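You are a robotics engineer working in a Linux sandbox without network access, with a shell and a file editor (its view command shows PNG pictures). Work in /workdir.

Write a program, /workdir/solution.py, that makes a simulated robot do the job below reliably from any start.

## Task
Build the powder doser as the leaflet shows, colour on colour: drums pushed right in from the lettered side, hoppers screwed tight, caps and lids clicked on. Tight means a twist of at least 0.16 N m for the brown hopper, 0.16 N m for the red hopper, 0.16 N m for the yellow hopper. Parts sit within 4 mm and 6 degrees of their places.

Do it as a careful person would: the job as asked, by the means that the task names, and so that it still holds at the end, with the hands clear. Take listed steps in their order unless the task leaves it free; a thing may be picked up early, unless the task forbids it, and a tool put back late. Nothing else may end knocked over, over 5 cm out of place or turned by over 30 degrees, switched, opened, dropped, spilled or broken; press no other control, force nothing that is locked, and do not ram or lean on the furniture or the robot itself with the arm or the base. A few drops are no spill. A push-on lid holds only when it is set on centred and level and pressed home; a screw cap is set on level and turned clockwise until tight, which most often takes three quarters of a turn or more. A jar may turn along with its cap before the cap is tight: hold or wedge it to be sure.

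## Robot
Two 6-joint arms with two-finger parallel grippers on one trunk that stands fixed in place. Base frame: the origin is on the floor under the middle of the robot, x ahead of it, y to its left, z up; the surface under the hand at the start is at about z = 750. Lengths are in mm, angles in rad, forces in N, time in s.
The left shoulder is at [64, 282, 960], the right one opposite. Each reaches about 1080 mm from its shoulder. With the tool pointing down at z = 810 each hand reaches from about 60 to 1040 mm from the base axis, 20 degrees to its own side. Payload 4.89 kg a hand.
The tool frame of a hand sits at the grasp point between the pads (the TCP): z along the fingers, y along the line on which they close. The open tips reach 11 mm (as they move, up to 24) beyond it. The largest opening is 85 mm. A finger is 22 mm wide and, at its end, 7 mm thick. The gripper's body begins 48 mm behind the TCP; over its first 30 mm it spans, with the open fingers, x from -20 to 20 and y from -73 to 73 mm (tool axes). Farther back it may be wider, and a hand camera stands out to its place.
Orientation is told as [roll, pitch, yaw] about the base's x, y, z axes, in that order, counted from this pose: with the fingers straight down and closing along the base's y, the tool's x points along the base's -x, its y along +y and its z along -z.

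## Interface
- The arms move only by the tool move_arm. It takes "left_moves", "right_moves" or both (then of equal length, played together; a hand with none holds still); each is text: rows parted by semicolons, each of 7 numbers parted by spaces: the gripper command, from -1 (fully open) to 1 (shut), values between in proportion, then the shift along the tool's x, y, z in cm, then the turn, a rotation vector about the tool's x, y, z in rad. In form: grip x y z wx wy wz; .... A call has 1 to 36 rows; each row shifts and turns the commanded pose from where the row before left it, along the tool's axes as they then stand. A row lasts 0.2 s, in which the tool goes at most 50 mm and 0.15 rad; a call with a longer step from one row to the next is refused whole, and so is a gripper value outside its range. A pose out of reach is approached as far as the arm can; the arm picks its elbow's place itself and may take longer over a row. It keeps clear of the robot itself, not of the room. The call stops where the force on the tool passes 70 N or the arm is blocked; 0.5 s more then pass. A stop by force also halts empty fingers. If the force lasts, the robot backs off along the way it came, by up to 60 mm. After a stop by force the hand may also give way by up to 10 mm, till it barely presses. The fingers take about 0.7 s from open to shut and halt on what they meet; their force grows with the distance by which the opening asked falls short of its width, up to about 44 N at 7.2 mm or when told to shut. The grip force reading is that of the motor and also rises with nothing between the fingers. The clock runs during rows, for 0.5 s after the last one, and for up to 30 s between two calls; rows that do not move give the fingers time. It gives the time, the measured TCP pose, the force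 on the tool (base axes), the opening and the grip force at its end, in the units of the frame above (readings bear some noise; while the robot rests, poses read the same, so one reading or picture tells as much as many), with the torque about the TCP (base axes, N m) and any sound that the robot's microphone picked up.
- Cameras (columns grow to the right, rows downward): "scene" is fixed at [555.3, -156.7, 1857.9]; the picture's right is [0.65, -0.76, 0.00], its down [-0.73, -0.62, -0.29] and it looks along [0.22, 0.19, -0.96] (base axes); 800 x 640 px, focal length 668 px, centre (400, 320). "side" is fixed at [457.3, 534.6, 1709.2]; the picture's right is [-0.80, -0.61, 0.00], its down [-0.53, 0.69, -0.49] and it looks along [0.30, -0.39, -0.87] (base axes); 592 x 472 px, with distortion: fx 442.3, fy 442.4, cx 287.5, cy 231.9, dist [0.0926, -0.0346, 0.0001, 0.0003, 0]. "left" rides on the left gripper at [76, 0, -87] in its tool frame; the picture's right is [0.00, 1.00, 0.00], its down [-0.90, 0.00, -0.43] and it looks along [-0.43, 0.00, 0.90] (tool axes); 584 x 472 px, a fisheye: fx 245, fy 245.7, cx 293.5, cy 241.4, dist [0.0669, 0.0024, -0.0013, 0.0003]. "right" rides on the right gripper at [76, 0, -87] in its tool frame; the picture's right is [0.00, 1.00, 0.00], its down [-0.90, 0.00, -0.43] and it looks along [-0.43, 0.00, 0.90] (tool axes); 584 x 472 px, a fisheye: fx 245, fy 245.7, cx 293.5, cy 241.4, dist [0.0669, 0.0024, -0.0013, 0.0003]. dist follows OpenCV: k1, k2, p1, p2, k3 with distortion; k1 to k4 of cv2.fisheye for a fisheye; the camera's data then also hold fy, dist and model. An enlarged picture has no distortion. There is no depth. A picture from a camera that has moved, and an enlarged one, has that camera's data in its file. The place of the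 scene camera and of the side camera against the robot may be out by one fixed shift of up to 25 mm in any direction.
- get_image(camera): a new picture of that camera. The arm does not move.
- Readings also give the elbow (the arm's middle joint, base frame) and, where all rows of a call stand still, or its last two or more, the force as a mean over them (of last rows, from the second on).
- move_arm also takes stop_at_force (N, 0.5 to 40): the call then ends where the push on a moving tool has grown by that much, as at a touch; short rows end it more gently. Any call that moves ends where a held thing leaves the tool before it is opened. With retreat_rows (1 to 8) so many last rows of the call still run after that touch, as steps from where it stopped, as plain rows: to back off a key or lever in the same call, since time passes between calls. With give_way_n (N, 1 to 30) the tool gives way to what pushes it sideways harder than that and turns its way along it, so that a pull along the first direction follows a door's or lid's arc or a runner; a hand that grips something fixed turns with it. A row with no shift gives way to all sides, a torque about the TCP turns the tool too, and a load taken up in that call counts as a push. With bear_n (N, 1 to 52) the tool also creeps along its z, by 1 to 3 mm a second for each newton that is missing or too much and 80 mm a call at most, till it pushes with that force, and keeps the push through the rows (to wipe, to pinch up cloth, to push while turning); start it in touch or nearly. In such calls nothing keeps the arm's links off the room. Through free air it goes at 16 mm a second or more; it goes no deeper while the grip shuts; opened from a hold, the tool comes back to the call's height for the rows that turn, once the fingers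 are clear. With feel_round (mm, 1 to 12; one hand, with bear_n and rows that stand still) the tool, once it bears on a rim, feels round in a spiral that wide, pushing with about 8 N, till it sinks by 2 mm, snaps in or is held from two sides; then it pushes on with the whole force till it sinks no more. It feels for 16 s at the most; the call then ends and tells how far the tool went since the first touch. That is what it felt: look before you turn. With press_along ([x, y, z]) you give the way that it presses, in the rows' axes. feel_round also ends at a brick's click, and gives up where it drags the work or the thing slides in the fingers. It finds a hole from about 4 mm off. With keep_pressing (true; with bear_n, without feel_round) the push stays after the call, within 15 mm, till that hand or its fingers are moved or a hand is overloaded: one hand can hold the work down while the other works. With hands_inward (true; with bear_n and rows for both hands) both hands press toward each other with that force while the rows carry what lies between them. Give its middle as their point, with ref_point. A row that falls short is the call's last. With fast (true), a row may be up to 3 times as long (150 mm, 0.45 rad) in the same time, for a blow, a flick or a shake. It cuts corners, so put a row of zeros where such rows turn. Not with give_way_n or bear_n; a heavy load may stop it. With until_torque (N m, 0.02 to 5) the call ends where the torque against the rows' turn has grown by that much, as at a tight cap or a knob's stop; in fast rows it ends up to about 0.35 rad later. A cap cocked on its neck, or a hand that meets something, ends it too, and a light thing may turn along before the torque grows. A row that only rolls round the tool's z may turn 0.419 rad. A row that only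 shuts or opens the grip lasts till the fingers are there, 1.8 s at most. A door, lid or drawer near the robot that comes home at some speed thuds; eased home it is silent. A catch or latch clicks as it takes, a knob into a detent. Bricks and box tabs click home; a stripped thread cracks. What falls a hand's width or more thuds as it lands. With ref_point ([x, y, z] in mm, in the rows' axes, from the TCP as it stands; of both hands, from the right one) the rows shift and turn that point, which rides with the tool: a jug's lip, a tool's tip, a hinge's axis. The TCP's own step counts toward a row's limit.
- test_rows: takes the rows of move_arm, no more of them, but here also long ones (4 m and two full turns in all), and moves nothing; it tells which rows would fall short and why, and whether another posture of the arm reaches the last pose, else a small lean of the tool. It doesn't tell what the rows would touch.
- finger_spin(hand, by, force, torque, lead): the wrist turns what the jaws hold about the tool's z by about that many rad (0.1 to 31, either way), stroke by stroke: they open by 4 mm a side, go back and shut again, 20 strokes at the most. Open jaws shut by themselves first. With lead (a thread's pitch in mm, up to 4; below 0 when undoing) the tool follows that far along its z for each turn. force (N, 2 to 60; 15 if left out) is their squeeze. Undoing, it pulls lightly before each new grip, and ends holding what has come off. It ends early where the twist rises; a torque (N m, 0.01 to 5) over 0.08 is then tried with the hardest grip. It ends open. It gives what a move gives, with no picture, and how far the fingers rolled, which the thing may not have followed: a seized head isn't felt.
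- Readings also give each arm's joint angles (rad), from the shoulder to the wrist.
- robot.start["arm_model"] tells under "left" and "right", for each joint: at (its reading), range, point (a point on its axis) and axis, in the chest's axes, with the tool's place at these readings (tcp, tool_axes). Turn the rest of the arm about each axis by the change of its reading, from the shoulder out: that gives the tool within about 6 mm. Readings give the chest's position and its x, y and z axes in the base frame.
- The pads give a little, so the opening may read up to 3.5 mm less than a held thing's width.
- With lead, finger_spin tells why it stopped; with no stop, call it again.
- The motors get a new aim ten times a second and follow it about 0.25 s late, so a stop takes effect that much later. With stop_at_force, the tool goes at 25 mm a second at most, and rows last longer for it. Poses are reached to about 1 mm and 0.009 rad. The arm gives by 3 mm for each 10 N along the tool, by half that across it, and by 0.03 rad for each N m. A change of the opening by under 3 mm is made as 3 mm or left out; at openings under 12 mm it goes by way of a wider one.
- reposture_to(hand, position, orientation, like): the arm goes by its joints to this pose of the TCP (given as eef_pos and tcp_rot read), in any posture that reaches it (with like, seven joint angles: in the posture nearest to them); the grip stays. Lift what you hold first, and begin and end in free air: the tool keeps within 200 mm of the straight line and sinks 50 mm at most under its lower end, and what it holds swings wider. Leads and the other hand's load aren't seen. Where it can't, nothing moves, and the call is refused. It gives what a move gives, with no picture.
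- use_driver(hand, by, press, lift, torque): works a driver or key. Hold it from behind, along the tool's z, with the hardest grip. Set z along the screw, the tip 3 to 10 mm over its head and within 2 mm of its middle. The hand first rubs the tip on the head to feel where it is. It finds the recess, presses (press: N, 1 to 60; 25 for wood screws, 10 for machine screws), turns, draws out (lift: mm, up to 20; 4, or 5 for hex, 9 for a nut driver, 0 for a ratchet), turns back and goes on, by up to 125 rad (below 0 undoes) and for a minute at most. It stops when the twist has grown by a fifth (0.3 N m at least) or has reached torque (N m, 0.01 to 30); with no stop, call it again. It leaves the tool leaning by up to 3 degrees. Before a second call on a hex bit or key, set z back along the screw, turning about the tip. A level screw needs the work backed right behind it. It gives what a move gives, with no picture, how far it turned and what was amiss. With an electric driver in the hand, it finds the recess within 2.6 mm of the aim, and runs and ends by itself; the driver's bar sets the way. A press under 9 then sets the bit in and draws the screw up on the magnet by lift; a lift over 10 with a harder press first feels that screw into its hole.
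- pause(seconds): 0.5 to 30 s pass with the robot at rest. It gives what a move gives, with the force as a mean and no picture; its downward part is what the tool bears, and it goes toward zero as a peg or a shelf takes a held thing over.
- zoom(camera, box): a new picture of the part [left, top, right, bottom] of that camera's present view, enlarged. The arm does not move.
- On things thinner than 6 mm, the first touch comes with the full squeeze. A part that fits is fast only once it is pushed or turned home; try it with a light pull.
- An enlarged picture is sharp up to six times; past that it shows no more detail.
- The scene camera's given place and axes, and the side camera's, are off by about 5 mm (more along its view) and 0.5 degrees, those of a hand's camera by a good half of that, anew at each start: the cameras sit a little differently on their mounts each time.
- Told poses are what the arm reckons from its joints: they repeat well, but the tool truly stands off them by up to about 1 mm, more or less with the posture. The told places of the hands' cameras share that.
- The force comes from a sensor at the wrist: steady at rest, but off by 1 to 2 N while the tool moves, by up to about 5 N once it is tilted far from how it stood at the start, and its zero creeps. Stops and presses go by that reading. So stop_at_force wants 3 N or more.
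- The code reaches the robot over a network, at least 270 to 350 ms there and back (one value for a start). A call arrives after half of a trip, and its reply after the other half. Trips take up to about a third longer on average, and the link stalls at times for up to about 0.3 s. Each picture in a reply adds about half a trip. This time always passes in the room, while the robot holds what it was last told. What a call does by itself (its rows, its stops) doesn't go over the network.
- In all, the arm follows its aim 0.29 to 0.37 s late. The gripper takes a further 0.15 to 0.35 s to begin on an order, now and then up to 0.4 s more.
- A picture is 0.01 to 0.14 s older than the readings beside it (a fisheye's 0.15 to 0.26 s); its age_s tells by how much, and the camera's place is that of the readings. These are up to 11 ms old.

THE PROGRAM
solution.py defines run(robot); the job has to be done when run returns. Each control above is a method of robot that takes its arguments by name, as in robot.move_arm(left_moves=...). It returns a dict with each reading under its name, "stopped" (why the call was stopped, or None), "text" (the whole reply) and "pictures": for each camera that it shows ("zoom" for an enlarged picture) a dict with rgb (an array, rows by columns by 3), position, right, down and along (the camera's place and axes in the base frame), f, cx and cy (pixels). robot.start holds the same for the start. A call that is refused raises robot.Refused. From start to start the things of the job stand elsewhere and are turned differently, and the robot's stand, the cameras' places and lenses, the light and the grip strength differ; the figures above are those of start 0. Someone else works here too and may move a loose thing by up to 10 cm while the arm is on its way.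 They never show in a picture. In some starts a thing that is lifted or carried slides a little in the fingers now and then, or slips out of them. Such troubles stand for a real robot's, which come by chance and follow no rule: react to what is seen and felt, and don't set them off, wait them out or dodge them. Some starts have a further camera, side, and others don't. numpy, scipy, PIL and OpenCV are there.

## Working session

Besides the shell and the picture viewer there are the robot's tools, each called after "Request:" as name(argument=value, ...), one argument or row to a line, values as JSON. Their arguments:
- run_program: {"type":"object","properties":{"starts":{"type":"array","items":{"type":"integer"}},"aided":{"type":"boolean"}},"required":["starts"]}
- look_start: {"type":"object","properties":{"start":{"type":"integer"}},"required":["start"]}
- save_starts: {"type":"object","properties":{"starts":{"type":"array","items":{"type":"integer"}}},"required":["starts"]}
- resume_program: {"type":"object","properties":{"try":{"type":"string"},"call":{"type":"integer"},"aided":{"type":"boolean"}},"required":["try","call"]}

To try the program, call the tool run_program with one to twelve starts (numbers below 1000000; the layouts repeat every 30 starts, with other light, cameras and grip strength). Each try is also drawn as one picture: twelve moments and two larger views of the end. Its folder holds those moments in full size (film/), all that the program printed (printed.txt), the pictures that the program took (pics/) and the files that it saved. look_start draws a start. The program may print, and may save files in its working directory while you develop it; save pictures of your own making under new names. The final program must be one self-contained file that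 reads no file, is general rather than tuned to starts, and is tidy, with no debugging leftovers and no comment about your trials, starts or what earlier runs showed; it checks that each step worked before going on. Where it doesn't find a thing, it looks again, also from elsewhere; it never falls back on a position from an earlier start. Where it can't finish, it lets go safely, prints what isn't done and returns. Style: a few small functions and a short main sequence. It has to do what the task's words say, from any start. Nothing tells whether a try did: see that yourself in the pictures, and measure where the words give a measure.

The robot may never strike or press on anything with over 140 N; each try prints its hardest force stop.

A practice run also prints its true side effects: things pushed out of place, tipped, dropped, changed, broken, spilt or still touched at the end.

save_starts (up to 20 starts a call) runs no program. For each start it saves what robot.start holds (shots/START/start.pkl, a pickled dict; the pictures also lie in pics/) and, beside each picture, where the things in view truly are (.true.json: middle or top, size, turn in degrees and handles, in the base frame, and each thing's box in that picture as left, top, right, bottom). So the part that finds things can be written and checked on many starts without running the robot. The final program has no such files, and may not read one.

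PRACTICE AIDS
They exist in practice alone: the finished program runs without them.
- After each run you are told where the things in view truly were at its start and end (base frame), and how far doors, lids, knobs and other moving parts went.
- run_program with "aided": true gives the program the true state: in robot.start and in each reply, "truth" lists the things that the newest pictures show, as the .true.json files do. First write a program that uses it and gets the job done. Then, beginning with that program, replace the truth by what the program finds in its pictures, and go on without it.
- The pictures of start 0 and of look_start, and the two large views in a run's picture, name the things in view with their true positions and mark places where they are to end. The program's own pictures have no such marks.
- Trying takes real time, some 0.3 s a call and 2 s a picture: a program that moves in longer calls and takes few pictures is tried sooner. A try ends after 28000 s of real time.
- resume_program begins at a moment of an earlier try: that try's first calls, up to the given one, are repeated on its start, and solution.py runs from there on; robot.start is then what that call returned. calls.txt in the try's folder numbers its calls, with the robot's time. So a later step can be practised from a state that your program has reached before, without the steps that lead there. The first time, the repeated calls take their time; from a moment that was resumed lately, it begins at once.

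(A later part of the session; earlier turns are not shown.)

```bash
cd /workdir; cat dev/src/10_geom.py dev/src/20_solids.py dev/src/25_parts.py
```

```text
"""Builds the powder doser.

Every part has a solid model.  The hand cameras find the parts by fitting these models to
pictures, a planner picks grasps (setting a part down on the way where it has to be turned),
and each joint is made by feel and then checked by sight.  Lengths in mm, angles in rad.
"""
from copy import copy
from dataclasses import dataclass
from functools import cache, cached_property, partial
from itertools import product

import cv2
import numpy as np
from scipy.spatial import cKDTree
from scipy.spatial.transform import Rotation

# ---------------------------------------------------------------- poses

X, Y, Z = np.eye(3)
DOWN = np.diag([-1.0, 1.0, -1.0])
inv = np.linalg.inv
norm = np.linalg.norm


def pose(p=(0, 0, 0), R=None):
    T = np.eye(4)
    T[:3, 3] = p
    if R is not None:
        T[:3, :3] = R
    return T


def shift(x=0.0, y=0.0, z=0.0):
    return pose((x, y, z))


def turn(axis, angle):
    return pose(R=Rotation.from_rotvec(np.multiply(axis, angle)).as_matrix())


def apply(T, points):
    return points @ np.swapaxes(T[..., :3, :3], -1, -2) + (T[:3, 3] if T.ndim == 2 else T[..., None, :3, 3])


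def unit(v):
    return v / np.maximum(norm(v, axis=-1, keepdims=True), 1e-9)


def rotvec(R):
    return Rotation.from_matrix(R[..., :3, :3]).as_rotvec()


def angle_between(a, b):
    return np.arccos(np.clip(np.sum(unit(a) * unit(b), -1), -1, 1))


def stride(a, b):
    """How far apart two poses are; 0.01 rad counts as a millimetre."""
    return max(norm((a - b)[:3, 3]), 100 * norm(rotvec(inv(a) @ b)))


def swing(a, b):
    """The least turn that takes direction a to direction b."""
    return turn(unit(np.cross(a, b)), angle_between(a, b))


def levelled(T, point):
    """The pose tipped about one of its points till its z is upright."""
    middle = pose(apply(T, point))
    return middle @ swing(T[:3, 2], Z) @ inv(middle) @ T


def heading(v):
    return np.arctan2(v[..., 1], v[..., 0])


def grid(*axes):
    return np.stack(np.meshgrid(*axes, indexing="ij"), -1).reshape(-1, len(axes)).astype(float)


def spaced(low, high, step):
    """Midpoints of equal pieces of an interval, each at most `step` long."""
    n = max(1, int(np.ceil(abs(high - low) / step)))
    return low + (high - low) * (np.arange(n) + 0.5) / n


def around(n):
    return np.arange(n) * 2 * np.pi / n


# ---------------------------------------------------------------- solid models

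STEP = 2.0


def line(a, b):
    a, b = np.array(a, float), np.array(b, float)
    t = spaced(0, 1, STEP / norm(b - a))
    return a + t[:, None] * (b - a), np.tile(unit(b - a), (len(t), 1))


def loop(*corners):
    return [line(a, b) for a, b in zip(corners, corners[1:] + corners[:1])]


def circle(r, z, frame=np.eye(4)):
    a = spaced(0, 2 * np.pi, STEP / r)
    points = np.c_[r * np.cos(a), r * np.sin(a), np.full(len(a), z)]
    return apply(frame, points), np.c_[-np.sin(a), np.cos(a), 0 * a] @ frame[:3, :3].T


class Box:
    """A block centred on x, y; its upright edges may be rounded."""

    def __init__(self, size, z, at=(0, 0), rounded=0.0):
        self.half = np.array([size[0], size[1], z[1] - z[0]]) / 2
        self.mid = np.array([*at, (z[0] + z[1]) / 2])
        self.rounded = rounded

    def inside(self, p):
        d = np.abs(p - self.mid) - self.half
        corner = np.maximum(d[..., :2] + self.rounded, 0)
        return (d.max(-1) <= 0) & (np.sum(corner ** 2, -1) <= self.rounded ** 2)

    def curves(self):
        found = []
        for k in range(2 if self.rounded > 2 else 3):
            along = np.eye(3)[k] * (self.half[k] - self.rounded)
            for signs in grid([-1, 1], [-1, 1]):
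                middle = self.half * np.insert(signs, k, 0)
                if k == 2:
                    middle -= np.sign(middle) * 0.3 * self.rounded
                found.append(line(self.mid + middle - along, self.mid + middle + along))
        return found

    def skin(self):
        faces = []
        for k in range(3):
            axes = [[-h, h] if i == k else spaced(-h, h, 2 * STEP) for i, h in enumerate(self.half)]
            faces.append(grid(*axes) + self.mid)
        return np.vstack(faces)

    def limbs(self, eye):
        return []


class Lathe:
    """A body of revolution, from its closed (radius, height) profile."""

    def __init__(self, profile, frame=np.eye(4), smooth=()):
        self.profile, self.frame, self.smooth = np.array(profile, float), frame, smooth
        self.low = self.profile.min(0) * [0, 1] - [0, 1]
        self.section = np.zeros((np.ceil(self.profile.max(0) - self.low + 1) * 10).astype(int)[::-1], np.uint8)
        cv2.fillPoly(self.section, [np.rint((self.profile - self.low) * 10).astype(np.int32)], 1)
        sides = [(a, b) for a, b in zip(self.profile, np.roll(self.profile, -1, 0)) if a[0] + b[0] > 0]
        self.rings = np.vstack([np.c_[line(a, b)] for a, b in sides])

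    def inside(self, p):
        p = apply(inv(self.frame), p)
        rows, columns = self.section.shape
        i = np.clip(np.rint((p[..., 2] - self.low[1]) * 10), 0, rows - 1).astype(int)
        j = np.clip(np.rint(np.hypot(p[..., 0], p[..., 1]) * 10), 0, columns - 1).astype(int)
        return self.section[i, j] > 0

    def curves(self):
        return [circle(r, z, self.frame) for i, (r, z) in enumerate(self.profile) if r > 0 and i not in self.smooth]

    def skin(self):
        return np.vstack([circle(r, z, self.frame)[0][::2] for r, z in self.rings[::2, :2]])

    def limbs(self, eye):
        """The outline that the curved faces show to an eye at this point."""
        eye = apply(inv(self.frame), eye)
        r, z, dr, dz = self.rings[np.abs(self.rings[:, 3]) > 0.3].T
        cosine = (r - dr / dz * (z - eye[2])) / max(np.hypot(eye[0], eye[1]), 1e-6)
        r, z, dr, dz, cosine = (v[np.abs(cosine) < 0.97] for v in (r, z, dr, dz, cosine))
        found = []
        for side in (-1, 1):
            a = heading(eye) + side * np.arccos(cosine)
            c, s = np.cos(a), np.sin(a)
            out = np.c_[c * dz, s * dz, -dr]
            found.append((apply(self.frame, np.c_[r * c, r * s, z]),
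                          *(v @ self.frame[:3, :3].T for v in (np.c_[dr * c, dr * s, dz], out))))
        return found


def rod(r, z, at=(0, 0)):
    return Lathe([(0, z[0]), (r, z[0]), (r, z[1]), (0, z[1])], shift(*at))


class Solid:
    """Bodies with holes cut from them; knows its surface and the edges that a camera sees."""

    CELL = 0.5
    PROBES = unit(grid(*[[-1, -0.3, 0.3, 1]] * 3))
    OUTLOOKS = unit(np.array([p for p in grid(*[range(-3, 4)] * 3) if np.abs(p).max() == 3]))

    def __init__(self, bodies, holes=(), marks=(), glass=()):
        self.bodies, self.holes, self.glass = list(bodies), list(holes), list(glass)
        shapes = self.bodies + self.holes
        skin = np.vstack([s.skin() for s in shapes])
        on, out = self.outward(skin)
        self.skin, self.skin_out = skin[on], out[on]
        curves = [c for s in shapes for c in s.curves()] + list(marks)
        points, tangents = (np.vstack(c) for c in zip(*curves))
        on, out = self.outward(points)
        self.edges = points[on], tangents[on], out[on]
        self.hull = np.vstack([self.skin, self.edges[0]] + [g.skin() for g in self.glass])
        self.low, self.high = self.hull.min(0) - 1, self.hull.max(0) + 1
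        self.middle, self.radius = (self.low + self.high) / 2, norm(self.high - self.low) / 2
        axes = [np.arange(a, b + self.CELL, self.CELL) for a, b in zip(self.low, self.high)]
        self.cells = np.stack([self.inside(grid([x], *axes[1:])).reshape(len(axes[1]), -1) for x in axes[0]])
        self.outer = ~self.hides(self.skin + 0.7 * self.skin_out, self.skin + 99 * self.skin_out)

    def inside(self, p):
        return np.any([b.inside(p) for b in self.bodies], 0) & ~np.any([h.inside(p) for h in self.holes], 0)

    def outward(self, points):
        """Which points lie on the surface, and the way out from each."""
        free = ~self.inside(points[:, None] + 0.6 * self.PROBES)
        return (free.mean(1) > 0.05) & (free.mean(1) < 0.97), unit(free @ self.PROBES)

    def hides(self, points, eye):
        """Whether the solid stands between each point and the eye."""
        rays = unit(eye - points)
        with np.errstate(divide="ignore", invalid="ignore"):
            ends = np.sort([(self.low - points) / rays, (self.high - points) / rays], 0)
        enter, leave = np.maximum(np.nanmax(ends[0], 1), 0), np.nanmin(ends[1], 1)
        hidden = enter < leave
        if hidden.any():
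            t = enter[hidden, None] + np.arange(0, (leave - enter)[hidden].max(), 1.0)
            path = (points[hidden] - self.low)[:, None] + t[..., None] * rays[hidden, None]
            index = np.rint(path / self.CELL).astype(int).transpose(2, 0, 1)
            hidden[hidden] = self.cells.take(np.ravel_multi_index(index, self.cells.shape, mode="clip")).any(1)
        return hidden

    def seen_edges(self, eye, grain=1.0):
        """Points and tangents of the edges and outlines seen from the eye, one to each grain of the picture."""
        limbs = [limb for body in self.bodies + self.glass for limb in body.limbs(eye)]
        points, tangents, out = (np.vstack(v) for v in zip(*limbs, self.edges))
        rays = unit(eye - points)
        front = np.flatnonzero(np.sum(rays * out, 1) > -0.85)
        seen = front[~self.hides(points[front] + 0.7 * out[front], eye)]
        flat = rays[seen] @ np.linalg.svd([eye - self.middle])[2][1:].T * norm(eye - self.middle)
        seen = seen[np.sort(np.unique(np.floor(flat / grain) @ [1e4, 1], return_index=True)[1])]
        return points[seen], tangents[seen]

    def seen_skin(self, eye, count):
        facing = np.flatnonzero(self.outer & (np.sum(unit(eye - self.skin) * self.skin_out, 1) > 0.15))
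        facing = facing[::max(1, len(facing) // count)]
        return self.skin[facing][~self.hides(self.skin[facing] + 0.7 * self.skin_out[facing], eye)]

    @cache
    def sketch(self, outlook):
        """A few edge points, their tangents and a few face points, as seen from one of the outlooks."""
        eye = self.middle + 500 * self.OUTLOOKS[outlook]
        points, tangents = self.seen_edges(eye, 4.0)
        return [v[spaced(0, len(v), len(v) / (n - 0.5)).astype(int)]
                for v, n in ((points, 48), (tangents, 48), (self.seen_skin(eye, 40), 16))]

    def sketches(self, eyes):
        outlooks = ((eyes - self.middle) @ self.OUTLOOKS.T).argmax(1)
        return [np.array(v) for v in zip(*map(self.sketch, outlooks))]


# ---------------------------------------------------------------- the parts

QUARTER = np.pi / 2
STATIONS = {"brown": 85.0, "red": 0.0, "yellow": -85.0}
POSTS = (145.0, -145.0)
AXLE = turn(Y, QUARTER)
UPRIGHT, UPSIDE_DOWN, LYING = np.eye(4), turn(X, np.pi), turn(X, QUARTER)
ROUND = [turn(Z, a) for a in around(24)]


@dataclass(eq=False)
class Kind:
    """A sort of part."""

    name: str
    solid: Solid
    rests: list  # the ways it can lie
    sector: float  # how far it can turn about its own z before it looks alike; 0 for a round part
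    pinches: list  # closing axis, width, point gripped, depths of the tips past it (best first), drawback
    spins: list  # turns that leave it the same
    twins: list  # motions that hardly change its looks
    lead: float = 0.0  # how far from its seat it first meets its host
    proud: float = 0.0  # how far from its seat it is let go, to be driven home

    @property
    def seatings(self):
        """The turns in which it can take its seat.  A drum is free to turn there; its pocket is best up."""
        return np.array(self.twins if self is DRUM else self.spins)

    def grounded(self, T):
        """The pose turned like T, with its middle over the origin and its lowest point at height 0."""
        R = pose(R=T[:3, :3])
        x, y, _ = apply(R, self.solid.middle)
        return shift(-x, -y, -apply(R, self.solid.hull)[:, 2].min()) @ R

    @cached_property
    def turns(self):
        """Its rests, at headings that lie some 7 mm apart at its rim."""
        found = []
        for rest in self.rests:
            sector = self.sector if abs(rest[2, 2]) > 0.999 else 2 * np.pi
            found += [turn(Z, a) @ self.grounded(rest) for a in spaced(-sector / 2, sector / 2, 7 / self.solid.radius)]
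        return np.array(found)

    @cached_property
    def stances(self):
        """All the ways it can be set down, apart from its heading."""
        poses = np.array([self.grounded(rest @ twin) for rest in self.rests for twin in self.twins])
        return poses[np.unique(np.rint(poses[:, 2, :3] * 50).astype(int), axis=0, return_index=True)[1]]

    @cached_property
    def grips(self):
        """Tool poses in the part's frame that can hold it, with their widths and drawbacks."""
        found = []
        for axis, width, point, depths, drawback in self.pinches:
            for pitch, (rank, depth) in product(around(24), enumerate(depths)):
                grip = pose(point) @ swing(Y, axis) @ turn(Y, pitch) @ shift(z=depth - tip(width))
                found += [(G, width, drawback + 0.3 * rank) for G in (grip, grip @ turn(Z, np.pi))
                          if not fouls(apply(inv(G), self.solid.hull[::2]), width)]
        return [np.array(column) for column in zip(*found)]


PLINTH = Kind(
    "plinth",
    Solid([Box((110, 330), (0, 16), rounded=10)],
          [rod(23.4, (6, 16), (0, y)) for y in STATIONS.values()] + [Box((36.8, 16.8), (6, 16), (0, y)) for y in POSTS]),
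    rests=[UPRIGHT], sector=QUARTER, pinches=[], spins=[UPRIGHT], twins=[UPRIGHT])
BRIDGE = Kind(
    "bridge",
    Solid([Box((56, 324), (0, 16), rounded=5)],
          [Box((22.8, 22.8), (0, 16), (0, y)) for y in STATIONS.values()] + [rod(6.5, (0, 16), (0, y)) for y in POSTS],
          [side for y in STATIONS.values()
           for side in loop((-25.8, y - 18, 16), (-15.8, y - 18, 16), (-15.8, y + 18, 16), (-25.8, y + 18, 16))]),
    rests=[UPRIGHT], sector=QUARTER, pinches=[(X, 56, (0, y, 8), (5, 2), abs(y) / 30) for y in (-30, 0, 30)],
    spins=[UPRIGHT], twins=[UPRIGHT], lead=26)
POST = Kind(
    "upright",
    Solid([Box((54, 16), (0, 68.5)), Box((36, 16), (-10, 0)), Lathe([(0, 68), (6, 68), (6, 94), (4.2, 96), (0, 96)])]),
    rests=[UPRIGHT, LYING, AXLE], sector=np.pi,
    pinches=[(Y, 16, (0, 0, 52), (14, 6), 0), (X, 54, (0, 0, 48), (10, 4, 1), 0.5)],
    spins=ROUND[::12], twins=[UPRIGHT], lead=10)
CUP = Kind(
    "cup",
    Solid([Lathe([(0, 0), (20.5, 0), (22.3, 1.5), (22.3, 12), (26.7, 35.8), (24.4, 35.8), (20, 12), (18.3, 3), (0, 3)],
                 smooth=(3, 6))]),
    rests=[UPRIGHT, turn(X, 1.44), UPSIDE_DOWN], sector=0, pinches=[(Y, 53.4, (0, 0, 34), (14, 9), 0)],
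    spins=ROUND, twins=[UPRIGHT, shift(z=36) @ UPSIDE_DOWN], lead=10)
CAP = Kind(
    "cap",
    Solid([Lathe([(7.3, 0), (11.3, 0), (11.3, 14.2), (8.5, 17), (0, 17), (0, 13), (6.25, 13), (6.25, 1.3)])]),
    rests=[UPRIGHT, LYING, UPSIDE_DOWN], sector=0, pinches=[(Y, 22.6, (0, 0, 8.5), (5.5, 3, 1, -1.5), 0)],
    spins=ROUND, twins=[UPRIGHT, shift(z=17) @ UPSIDE_DOWN], lead=9, proud=1.5)
HOUSING = Kind(
    "housing",
    Solid([Box((43.6, 43.6), (0.2, 33.8), rounded=1), Box((22, 22), (-14, 1)),
           Lathe([(0, 33), (17, 33), (17, 34), (17, 42.5), (15.5, 44), (0, 44)], smooth=(4,))],
          [Lathe([(0, 44), (13.7, 44), (13.7, 36), (4, 27), (4, 20), (0, 20)]),
           Lathe([(0, -21.8), (11.9, -21.8), (10.4, -20.3), (10.4, 16), (0, 16)], shift(z=17) @ AXLE)]),
    rests=[UPRIGHT, LYING, UPSIDE_DOWN], sector=QUARTER,
    pinches=[(Y, 43.6, (0, 0, 17), (9, 3), 0), (X, 43.6, (0, 0, 17), (9, 3), 0.3)],
    spins=[UPRIGHT], twins=ROUND[::6], lead=14)
DRUM = Kind(
    "drum",
    Solid([Lathe([(0, -16), (11.5, -16), (13.2, -14.2), (13.2, 0), (10, 0), (10, 35), (8.3, 36.7), (0, 36.7)], AXLE)],
          marks=loop(*[(x, side * y, np.sqrt(100 - y * y)) for x, side in ((15.7, 1), (27.7, -1)) for y in (-5, 0, 5)])),
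    rests=[turn(Y, 0.09), inv(AXLE)], sector=2 * np.pi,
    pinches=[(turn(X, a)[:3, 1], width, (x, 0, 0), (8, 4), drawback) for a in around(24)[:12]
             for width, x, drawback in ((26.4, -10, 0), (20, 16, 0.6))],
    spins=[UPRIGHT], twins=[turn(X, a) for a in around(18)], lead=36.7, proud=11)
HOPPER = Kind(
    "hopper",
    Solid([Lathe([(17.5, 0), (21, 0), (21, 12), (17.5, 12)]),
           Lathe([(26, 41.5), (28.2, 41.5), (28.2, 77.5), (26, 77.5)])],
          glass=[Lathe([(20, 12), (28, 32), (28, 41.5), (26, 41.5), (26, 32), (18, 12)])]),
    rests=[UPRIGHT, LYING, UPSIDE_DOWN], sector=0,
    pinches=[(Y, 56.4, (0, 0, 62), (10, 5), 0), (Y, 56.4, (0, 0, 46), (10, 5), 0.1), (Z, 77.5, (0, 0, 38.7), (-8,), 2)],
    spins=ROUND, twins=[UPRIGHT, shift(z=119) @ UPSIDE_DOWN], lead=9.5, proud=5)
LID = Kind(
    "lid",
    Solid([Lathe([(0, -6), (22, -6), (24, -4), (24, 0), (28.8, 0), (28.8, 3.5), (27.5, 4.8), (9, 4.8), (9, 18.5),
                  (7.2, 20.3), (0, 20.3)], smooth=(6,))]),
    rests=[UPRIGHT, turn(X, np.pi - 0.64), UPSIDE_DOWN], sector=0,
    pinches=[(Y, 18, (0, 0, 13), (5.5, 3, 0.5), 0), (Y, 57.6, (0, 0, 2), (6, 3), 1)],
    spins=ROUND, twins=[UPRIGHT], lead=6, proud=1.4)


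class Part:
    """One thing of the kit, and the seat that it is to take in its host."""

    def __init__(self, kind, paint, host=None, seat=(0, 0, 0)):
        self.kind, self.solid, self.paint, self.host, self.seat = kind, kind.solid, paint, host, pose(seat)
        self.station = seat[1] + (host.station if host else 0)
        self.pose, self.doubted, self.done = None, False, False
        self.built, self.fast = host is None, not kind.proud  # set into its seat; driven home

    def __str__(self):
        return f"{self.paint} {self.kind.name}" if self.paint in STATIONS else self.kind.name

    @property
    def middle(self):
        return apply(self.pose, self.solid.middle)

    @property
    def hull(self):
        return apply(self.pose, self.solid.hull)

    @property
    def way_out(self):
        return self.host.pose[:3, :3] @ (-X if self.kind is DRUM else Z)

    def goal(self, out=0.0):
        """Its pose when it stands so far out of its seat."""
        return pose(out * self.way_out) @ self.host.pose @ self.seat

    def errors(self):
        """How far it stands out of its seat, how far beside it, and by what angle it is turned from it."""
        goal = self.goal()
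        offset = self.middle - apply(goal, self.solid.middle)
        axis = 0 if self.kind is DRUM else 2
        angle = angle_between(goal[:3, axis], self.pose[:3, axis])
        if self.kind.sector and self.kind is not DRUM:
            angle = norm(rotvec(inv(goal) @ self.pose @ self.kind.spins), axis=1).min()
        return offset @ self.way_out, norm(np.cross(offset, self.way_out)), angle

    def sink(self, out=0.0):
        """Takes it to have been driven in till it stands so far out."""
        self.pose = pose((out - self.errors()[0]) * self.way_out) @ self.pose

    @property
    def entered(self):
        out, aside, angle = self.errors()
        return out < self.kind.proud + max(3.5, self.kind.lead / 4) and aside < 5 and angle < 0.17

    @property
    def home(self):
        if not self.built or not self.host:
            return self.built
        out, aside, angle = self.errors()
        return self.fast and np.hypot(out, aside) < 2.8 and angle < 0.085


def kit():
    """All parts, in the order of the leaflet."""
    plinth = Part(PLINTH, "slate")
    bridge = Part(BRIDGE, "beech", plinth, (0, 0, 86))
    colours = sorted(STATIONS, key=lambda colour: abs(STATIONS[colour]))
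    housings = [Part(HOUSING, colour, bridge, (0, STATIONS[colour], 16)) for colour in colours]
    hoppers = [Part(HOPPER, housing.paint, housing, (0, 0, 34.5)) for housing in housings]
    return [plinth, *(Part(CUP, "white", plinth, (0, STATIONS[colour], 6)) for colour in colours),
            *(Part(POST, "beech", plinth, (0, y, 16)) for y in POSTS), bridge,
            *(Part(CAP, "black", bridge, (0, y, 16.5)) for y in POSTS), *housings,
            *(Part(DRUM, "white", housing, (-22, 0, 17)) for housing in housings), *hoppers,
            *(Part(LID, hopper.paint, hopper, (0, 0, 77.7)) for hopper in hoppers)]
```

```bash
cd /workdir; cat dev/src/30_arm.py
```

```text
# ---------------------------------------------------------------- arms

BASE = np.array([60.0, 420.0, 960.0])
UPPER_ARM, FOREARM, WRIST_ASIDE, WRIST_OUT, HAND = 425.0, 392.0, 134.0, 100.0, 242.0
WIDEST, SLACK = 85.0, 11.0
SPRING = 0.3  # how far the arm gives for each newton


class Mishap(Exception):
    """Something did not go as planned."""


def tip(gap):
    """How far the fingertips stand beyond the TCP at this opening."""
    return np.sqrt(57.5 ** 2 - (gap / 2 - 5.5) ** 2) - 32.5


def hand_boxes(gap):
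    """The gripper as boxes (low corner, high corner) in the tool frame; the fingers come first."""
    y, z = gap / 2, tip(gap)
    finger = np.array([[(-11, y, z - 37.5), (11, y + 7, z)],
                       [(-7.5, y + 7, z - 38), (7.5, y + 15, z - 6.5)],
                       [(-19.5, y, -62), (19.5, y + 18, z - 37.5)],
                       [(-15, y + 18, -62), (15, y + 33, z - 42)]])
    body = [[(-20, -42, -100), (20, 42, -48)], [(-15, -73, -95), (15, 73, -58)],
            [(-56, -38, -125), (38, 38, -82)], [(38, -16, -125), (98, 16, -82)]]
    return np.vstack([finger, np.sort(finger * [1, -1, 1], 1), body])


def swept_boxes(width):
    """The room that the gripper takes while it closes on, or lets go of, something of this width."""
    shut, ajar = hand_boxes(width), hand_boxes(min(width + SLACK, WIDEST) if width else 0)
    return np.stack([np.minimum(shut, ajar)[:, 0], np.maximum(shut, ajar)[:, 1]], 1)


def fouls(points, width):
    """Whether the gripper would meet any of these points (tool frame) on its way to a grip."""
    low, high = swept_boxes(width + 1.5).transpose(1, 0, 2)[:, :, None]
    return bool(((points > low - [1.5, 0, 999]) & (points < high + [1.5, 0, 1.5])).all(-1).any())


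@cache
def hand_points(width):
    """Points along the edges and over the ends of the gripper's boxes."""
    points = []
    for i, (low, high) in enumerate(swept_boxes(width)):
        axes = [np.linspace(a, b, int((b - a) / (5 if i in (0, 1, 4, 5) else 14)) + 2) for a, b in zip(low, high)]
        p = grid(*axes)
        points.append(p[(p[:, 2] == high[2]) | (np.sum((p == low) | (p == high), 1) >= 2)])
    return np.vstack(points)


def lean(tools):
    return angle_between(tools[..., :3, 2], -Z)


def aimed(yaw, tilt=0.0, toward=0.0):
    """The tool pointing down, turned by `yaw`, then leant so that it points toward a heading."""
    return turn([np.sin(toward), -np.cos(toward), 0], tilt) @ turn(Z, yaw) @ pose(R=DOWN)


def fingertip(aims, point, push):
    """Tool poses, turned like the aims, that bring the edge of the shut fingertips leading a push to a point."""
    edges = np.clip(100 * aims[:, :3, 0] @ push, -11, 11)
    return np.array([pose(point) @ aim @ shift(-edge, 0, -tip(0)) for aim, edge in zip(aims, edges)])


class Posture:
    """The arm's joints for tool poses, and the strain of getting there (inf: out of reach)."""

    def __init__(self, side, tools):
        mirror = np.array([1, side, 1])
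        along, across = tools[..., :3, 2] * mirror, tools[..., :3, 0] * mirror
        wrist = tools[..., :3, 3] * mirror - BASE - HAND * along
        span = np.maximum(np.hypot(wrist[..., 0], wrist[..., 1]), WRIST_ASIDE + 1)
        swing = heading(wrist) + np.arcsin(WRIST_ASIDE / span)
        out = np.stack([np.cos(swing), np.sin(swing), 0 * swing], -1)
        aside = np.cross(Z, out)
        spindle = unit(np.cross(along, aside))
        knuckle = wrist - WRIST_OUT * spindle + WRIST_ASIDE * aside
        ahead, up = np.sum(knuckle * out, -1), knuckle[..., 2]
        cosine = (ahead ** 2 + up ** 2 - UPPER_ARM ** 2 - FOREARM ** 2) / (2 * UPPER_ARM * FOREARM)
        bend = np.arccos(np.clip(cosine, -1, 1))
        lift = np.arctan2(ahead, up) - np.arctan2(FOREARM * np.sin(bend), UPPER_ARM + FOREARM * np.cos(bend))
        elbow = UPPER_ARM * (np.sin(lift)[..., None] * out + np.cos(lift)[..., None] * Z)
        self.neutral = -spindle * mirror
        self.roll = side * np.arctan2(np.sum(np.cross(spindle, across) * along, -1), -np.sum(spindle * across, -1))
        sideways = np.abs(np.sum(along * aside, -1))
        fine = (bend > 0.22) & (bend < 2.7) & (ahead > 130) & (sideways < 0.93) & (np.abs(self.roll) < 2.95)
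        strain = 3 * np.maximum(0.6 - bend, 0) + 0.04 * self.roll ** 2 + 5 * np.maximum(sideways - 0.75, 0)
        self.strain = np.where(fine, strain, np.inf)
        links = [wrist + 105 * along, wrist + 50 * along, wrist, wrist - WRIST_OUT * spindle, knuckle]
        links += [knuckle + t * (elbow - knuckle) for t in (0.2, 0.4, 0.6, 0.8, 1.0)]
        self.links = (np.stack(links, -2) + BASE) * mirror
        self.radii = np.array([42, 45, 60, 60, 62, 48, 48, 48, 48, 70])


class Arm:
    """One arm with its gripper and camera; remembers the latest readings."""

    def __init__(self, robot, name):
        self.robot, self.name, self.side = robot, name, 1 if name == "left" else -1
        self.load = self.grip = self.other = None  # the part held, the tool's pose in its frame, the other arm
        self.opening, self.width, self.staying, self.snaps = WIDEST, 0.0, False, 0
        self.rest = pose((430, 520 * self.side, 1050), DOWN)
        self.read(robot.start)
        self.lens = robot.start["pictures"][name]
        self.camera = Camera(inv(self.pose) @ camera_pose(self.lens))

    def read(self, reply):
        told = {key[len(self.name) + 1:]: value for key, value in reply.items() if key.startswith(self.name + "_")}
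        self.pose = pose(told["eef_pos"], Rotation.from_euler("xyz", told["tcp_rot"]).as_matrix() @ DOWN)
        self.force, self.gap, self.stopped = np.array(told["wrist_force"]), told["finger_gap"], reply["stopped"] or ""
        self.snaps += any("heard" in row and "snap" in row for row in reply["text"].splitlines())
        if self.load:
            self.load.pose = self.pose @ inv(self.grip)
            if self.gap < self.width - 6:
                lost, self.load = self.load, None
                raise Mishap(f"the {lost} slipped out of the fingers")

    def posture(self, tools):
        return Posture(self.side, tools)

    def play(self, steps, **options):
        """Plays steps, each a pose relative to the one before; false if the robot stopped early."""
        grip = 1 - 2 * self.opening / WIDEST
        rows = [" ".join(f"{v:.5f}" for v in (grip, *step[:3, 3] / 10, *rotvec(step))) for step in steps]
        for first in range(0, len(rows), 36):
            self.read(self.robot.move_arm(**{self.name + "_moves": ";".join(rows[first:first + 36])}, **options))
            if "left the tool" in self.stopped:
                self.read(self.robot.pause(seconds=1))
                raise Mishap(f"something slipped in the {self.name} hand")
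            if self.stopped:
                return False
        return True

    def between(self, a, b, fractions):
        """Poses on the straight way from a to b, with the wrist rolling within its range."""
        t = np.asarray(fractions)[:, None]
        way = np.tile(np.eye(4), (len(t), 1, 1))
        way[:, :3, 3] = a[:3, 3] * (1 - t) + b[:3, 3] * t
        way[:, :3, 2] = along = unit(a[:3, 2] * (1 - t) + b[:3, 2] * t)
        roll = self.posture(a).roll * (1 - t) + self.posture(b).roll * t
        way[:, :3, 0] = Rotation.from_rotvec(-along * roll).apply(self.posture(way).neutral)
        way[:, :3, 1] = np.cross(along, way[:, :3, 0])
        return way

    def move(self, *goals, step=45.0, **options):
        """Goes through the goals in straight lines, by at most `step` a row, and eases to a halt."""
        way = [self.pose]
        for goal in goals:
            fine = [way[-1], *self.between(way[-1], goal, np.linspace(0, 1, 21)[1:])]
            hops = inv(fine[:-1]) @ fine[1:]
            rows = 20 * max(norm(hops[:, :3, 3], axis=1).max() / step, norm(rotvec(hops), axis=1).max() / 0.14)
            count = max(1, int(np.ceil(rows)))
            ticks = np.arange(1.0, count + 1)
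            if goal is goals[-1] and rows * step > 12 and step > 6:
                ticks = np.r_[ticks[:-1], count - 0.25, count - 0.04, count]
            way += list(self.between(way[-1], goal, ticks / count))
        return self.play(inv(way[:-1]) @ way[1:], **options)

    def go(self, *goals, **options):
        """A move that is meant to get through."""
        if not self.move(*goals, **options) or norm((self.pose - goals[-1])[:3, 3]) > 20:
            raise Mishap(f"the {self.name} arm was held up ({self.stopped or 'out of reach'})")

    def settle(self, goal):
        """Goes to a nearby goal and takes up what error is left."""
        for _ in range(2):
            if stride(self.pose, goal) > 1.1:
                self.go(goal, step=15)

    def feel(self, goal, force, step=1.5):
        """Creeps toward a goal and eases off at a touch; true if it touched."""
        start, before = self.pose, self.force
        if self.move(goal, step=step, stop_at_force=force):
            return False
        back = unit((start - goal)[:3, 3])
        self.move(pose(back * np.clip(SPRING * ((self.force - before) @ back - 2), 0, 8)) @ self.pose, step=5)
        return True

    def wriggle(self, way):
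        """Bears along a way and feels round in a spiral, till what it holds sinks in."""
        self.play([np.eye(4)] * 3, bear_n=10, feel_round=3, press_along=(way @ self.pose[:3, :3]).tolist())

    def jaws(self, opening):
        self.opening = float(np.clip(opening, 0, WIDEST))
        self.play([np.eye(4)] * 2)

    def foresee(self, tool):
        """A blank view, as the hand camera would have it past its load from this pose."""
        axes = dict(zip(("right", "down", "along", "position"), (tool @ self.camera.told)[:3].T))
        view = View({"rgb": np.zeros((200, 200, 3)), "f": 90, "cx": 100, "cy": 100, **axes}, self.camera, self.gap)
        return view.behind([(self.load.solid, tool @ inv(self.grip))])

    def picture(self, points, margin=12.0):
        """An enlarged picture from the hand camera that takes in these points."""
        p = apply(inv(self.pose @ self.camera.mount), points)
        slopes = np.clip(p[:, :2] / np.maximum(p[:, 2:], 1), -1.4, 1.4)
        middle = (slopes.max(0) + slopes.min(0)) / 2
        half = max(np.ptp(slopes, axis=0).max() / 2 + margin / np.median(p[:, 2]), 0.2)
        rim = middle + half * np.array([(-1, -1), (-1, 1), (1, -1), (1, 1)])
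        off = norm(rim, axis=1, keepdims=True)
        angle = np.arctan(off)
        bent = angle * np.polyval([*self.lens["dist"][::-1], 1], angle ** 2)
        pixels = rim / off * bent * self.lens["f"] + [self.lens["cx"], self.lens["cy"]]
        box = np.clip([*pixels.min(0), *pixels.max(0)], 0, self.lens["rgb"].shape[1::-1] * 2)
        picture = self.robot.zoom(camera=self.name, box=[int(round(v)) for v in box])["pictures"]["zoom"]
        return View(picture, self.camera, self.gap)
```

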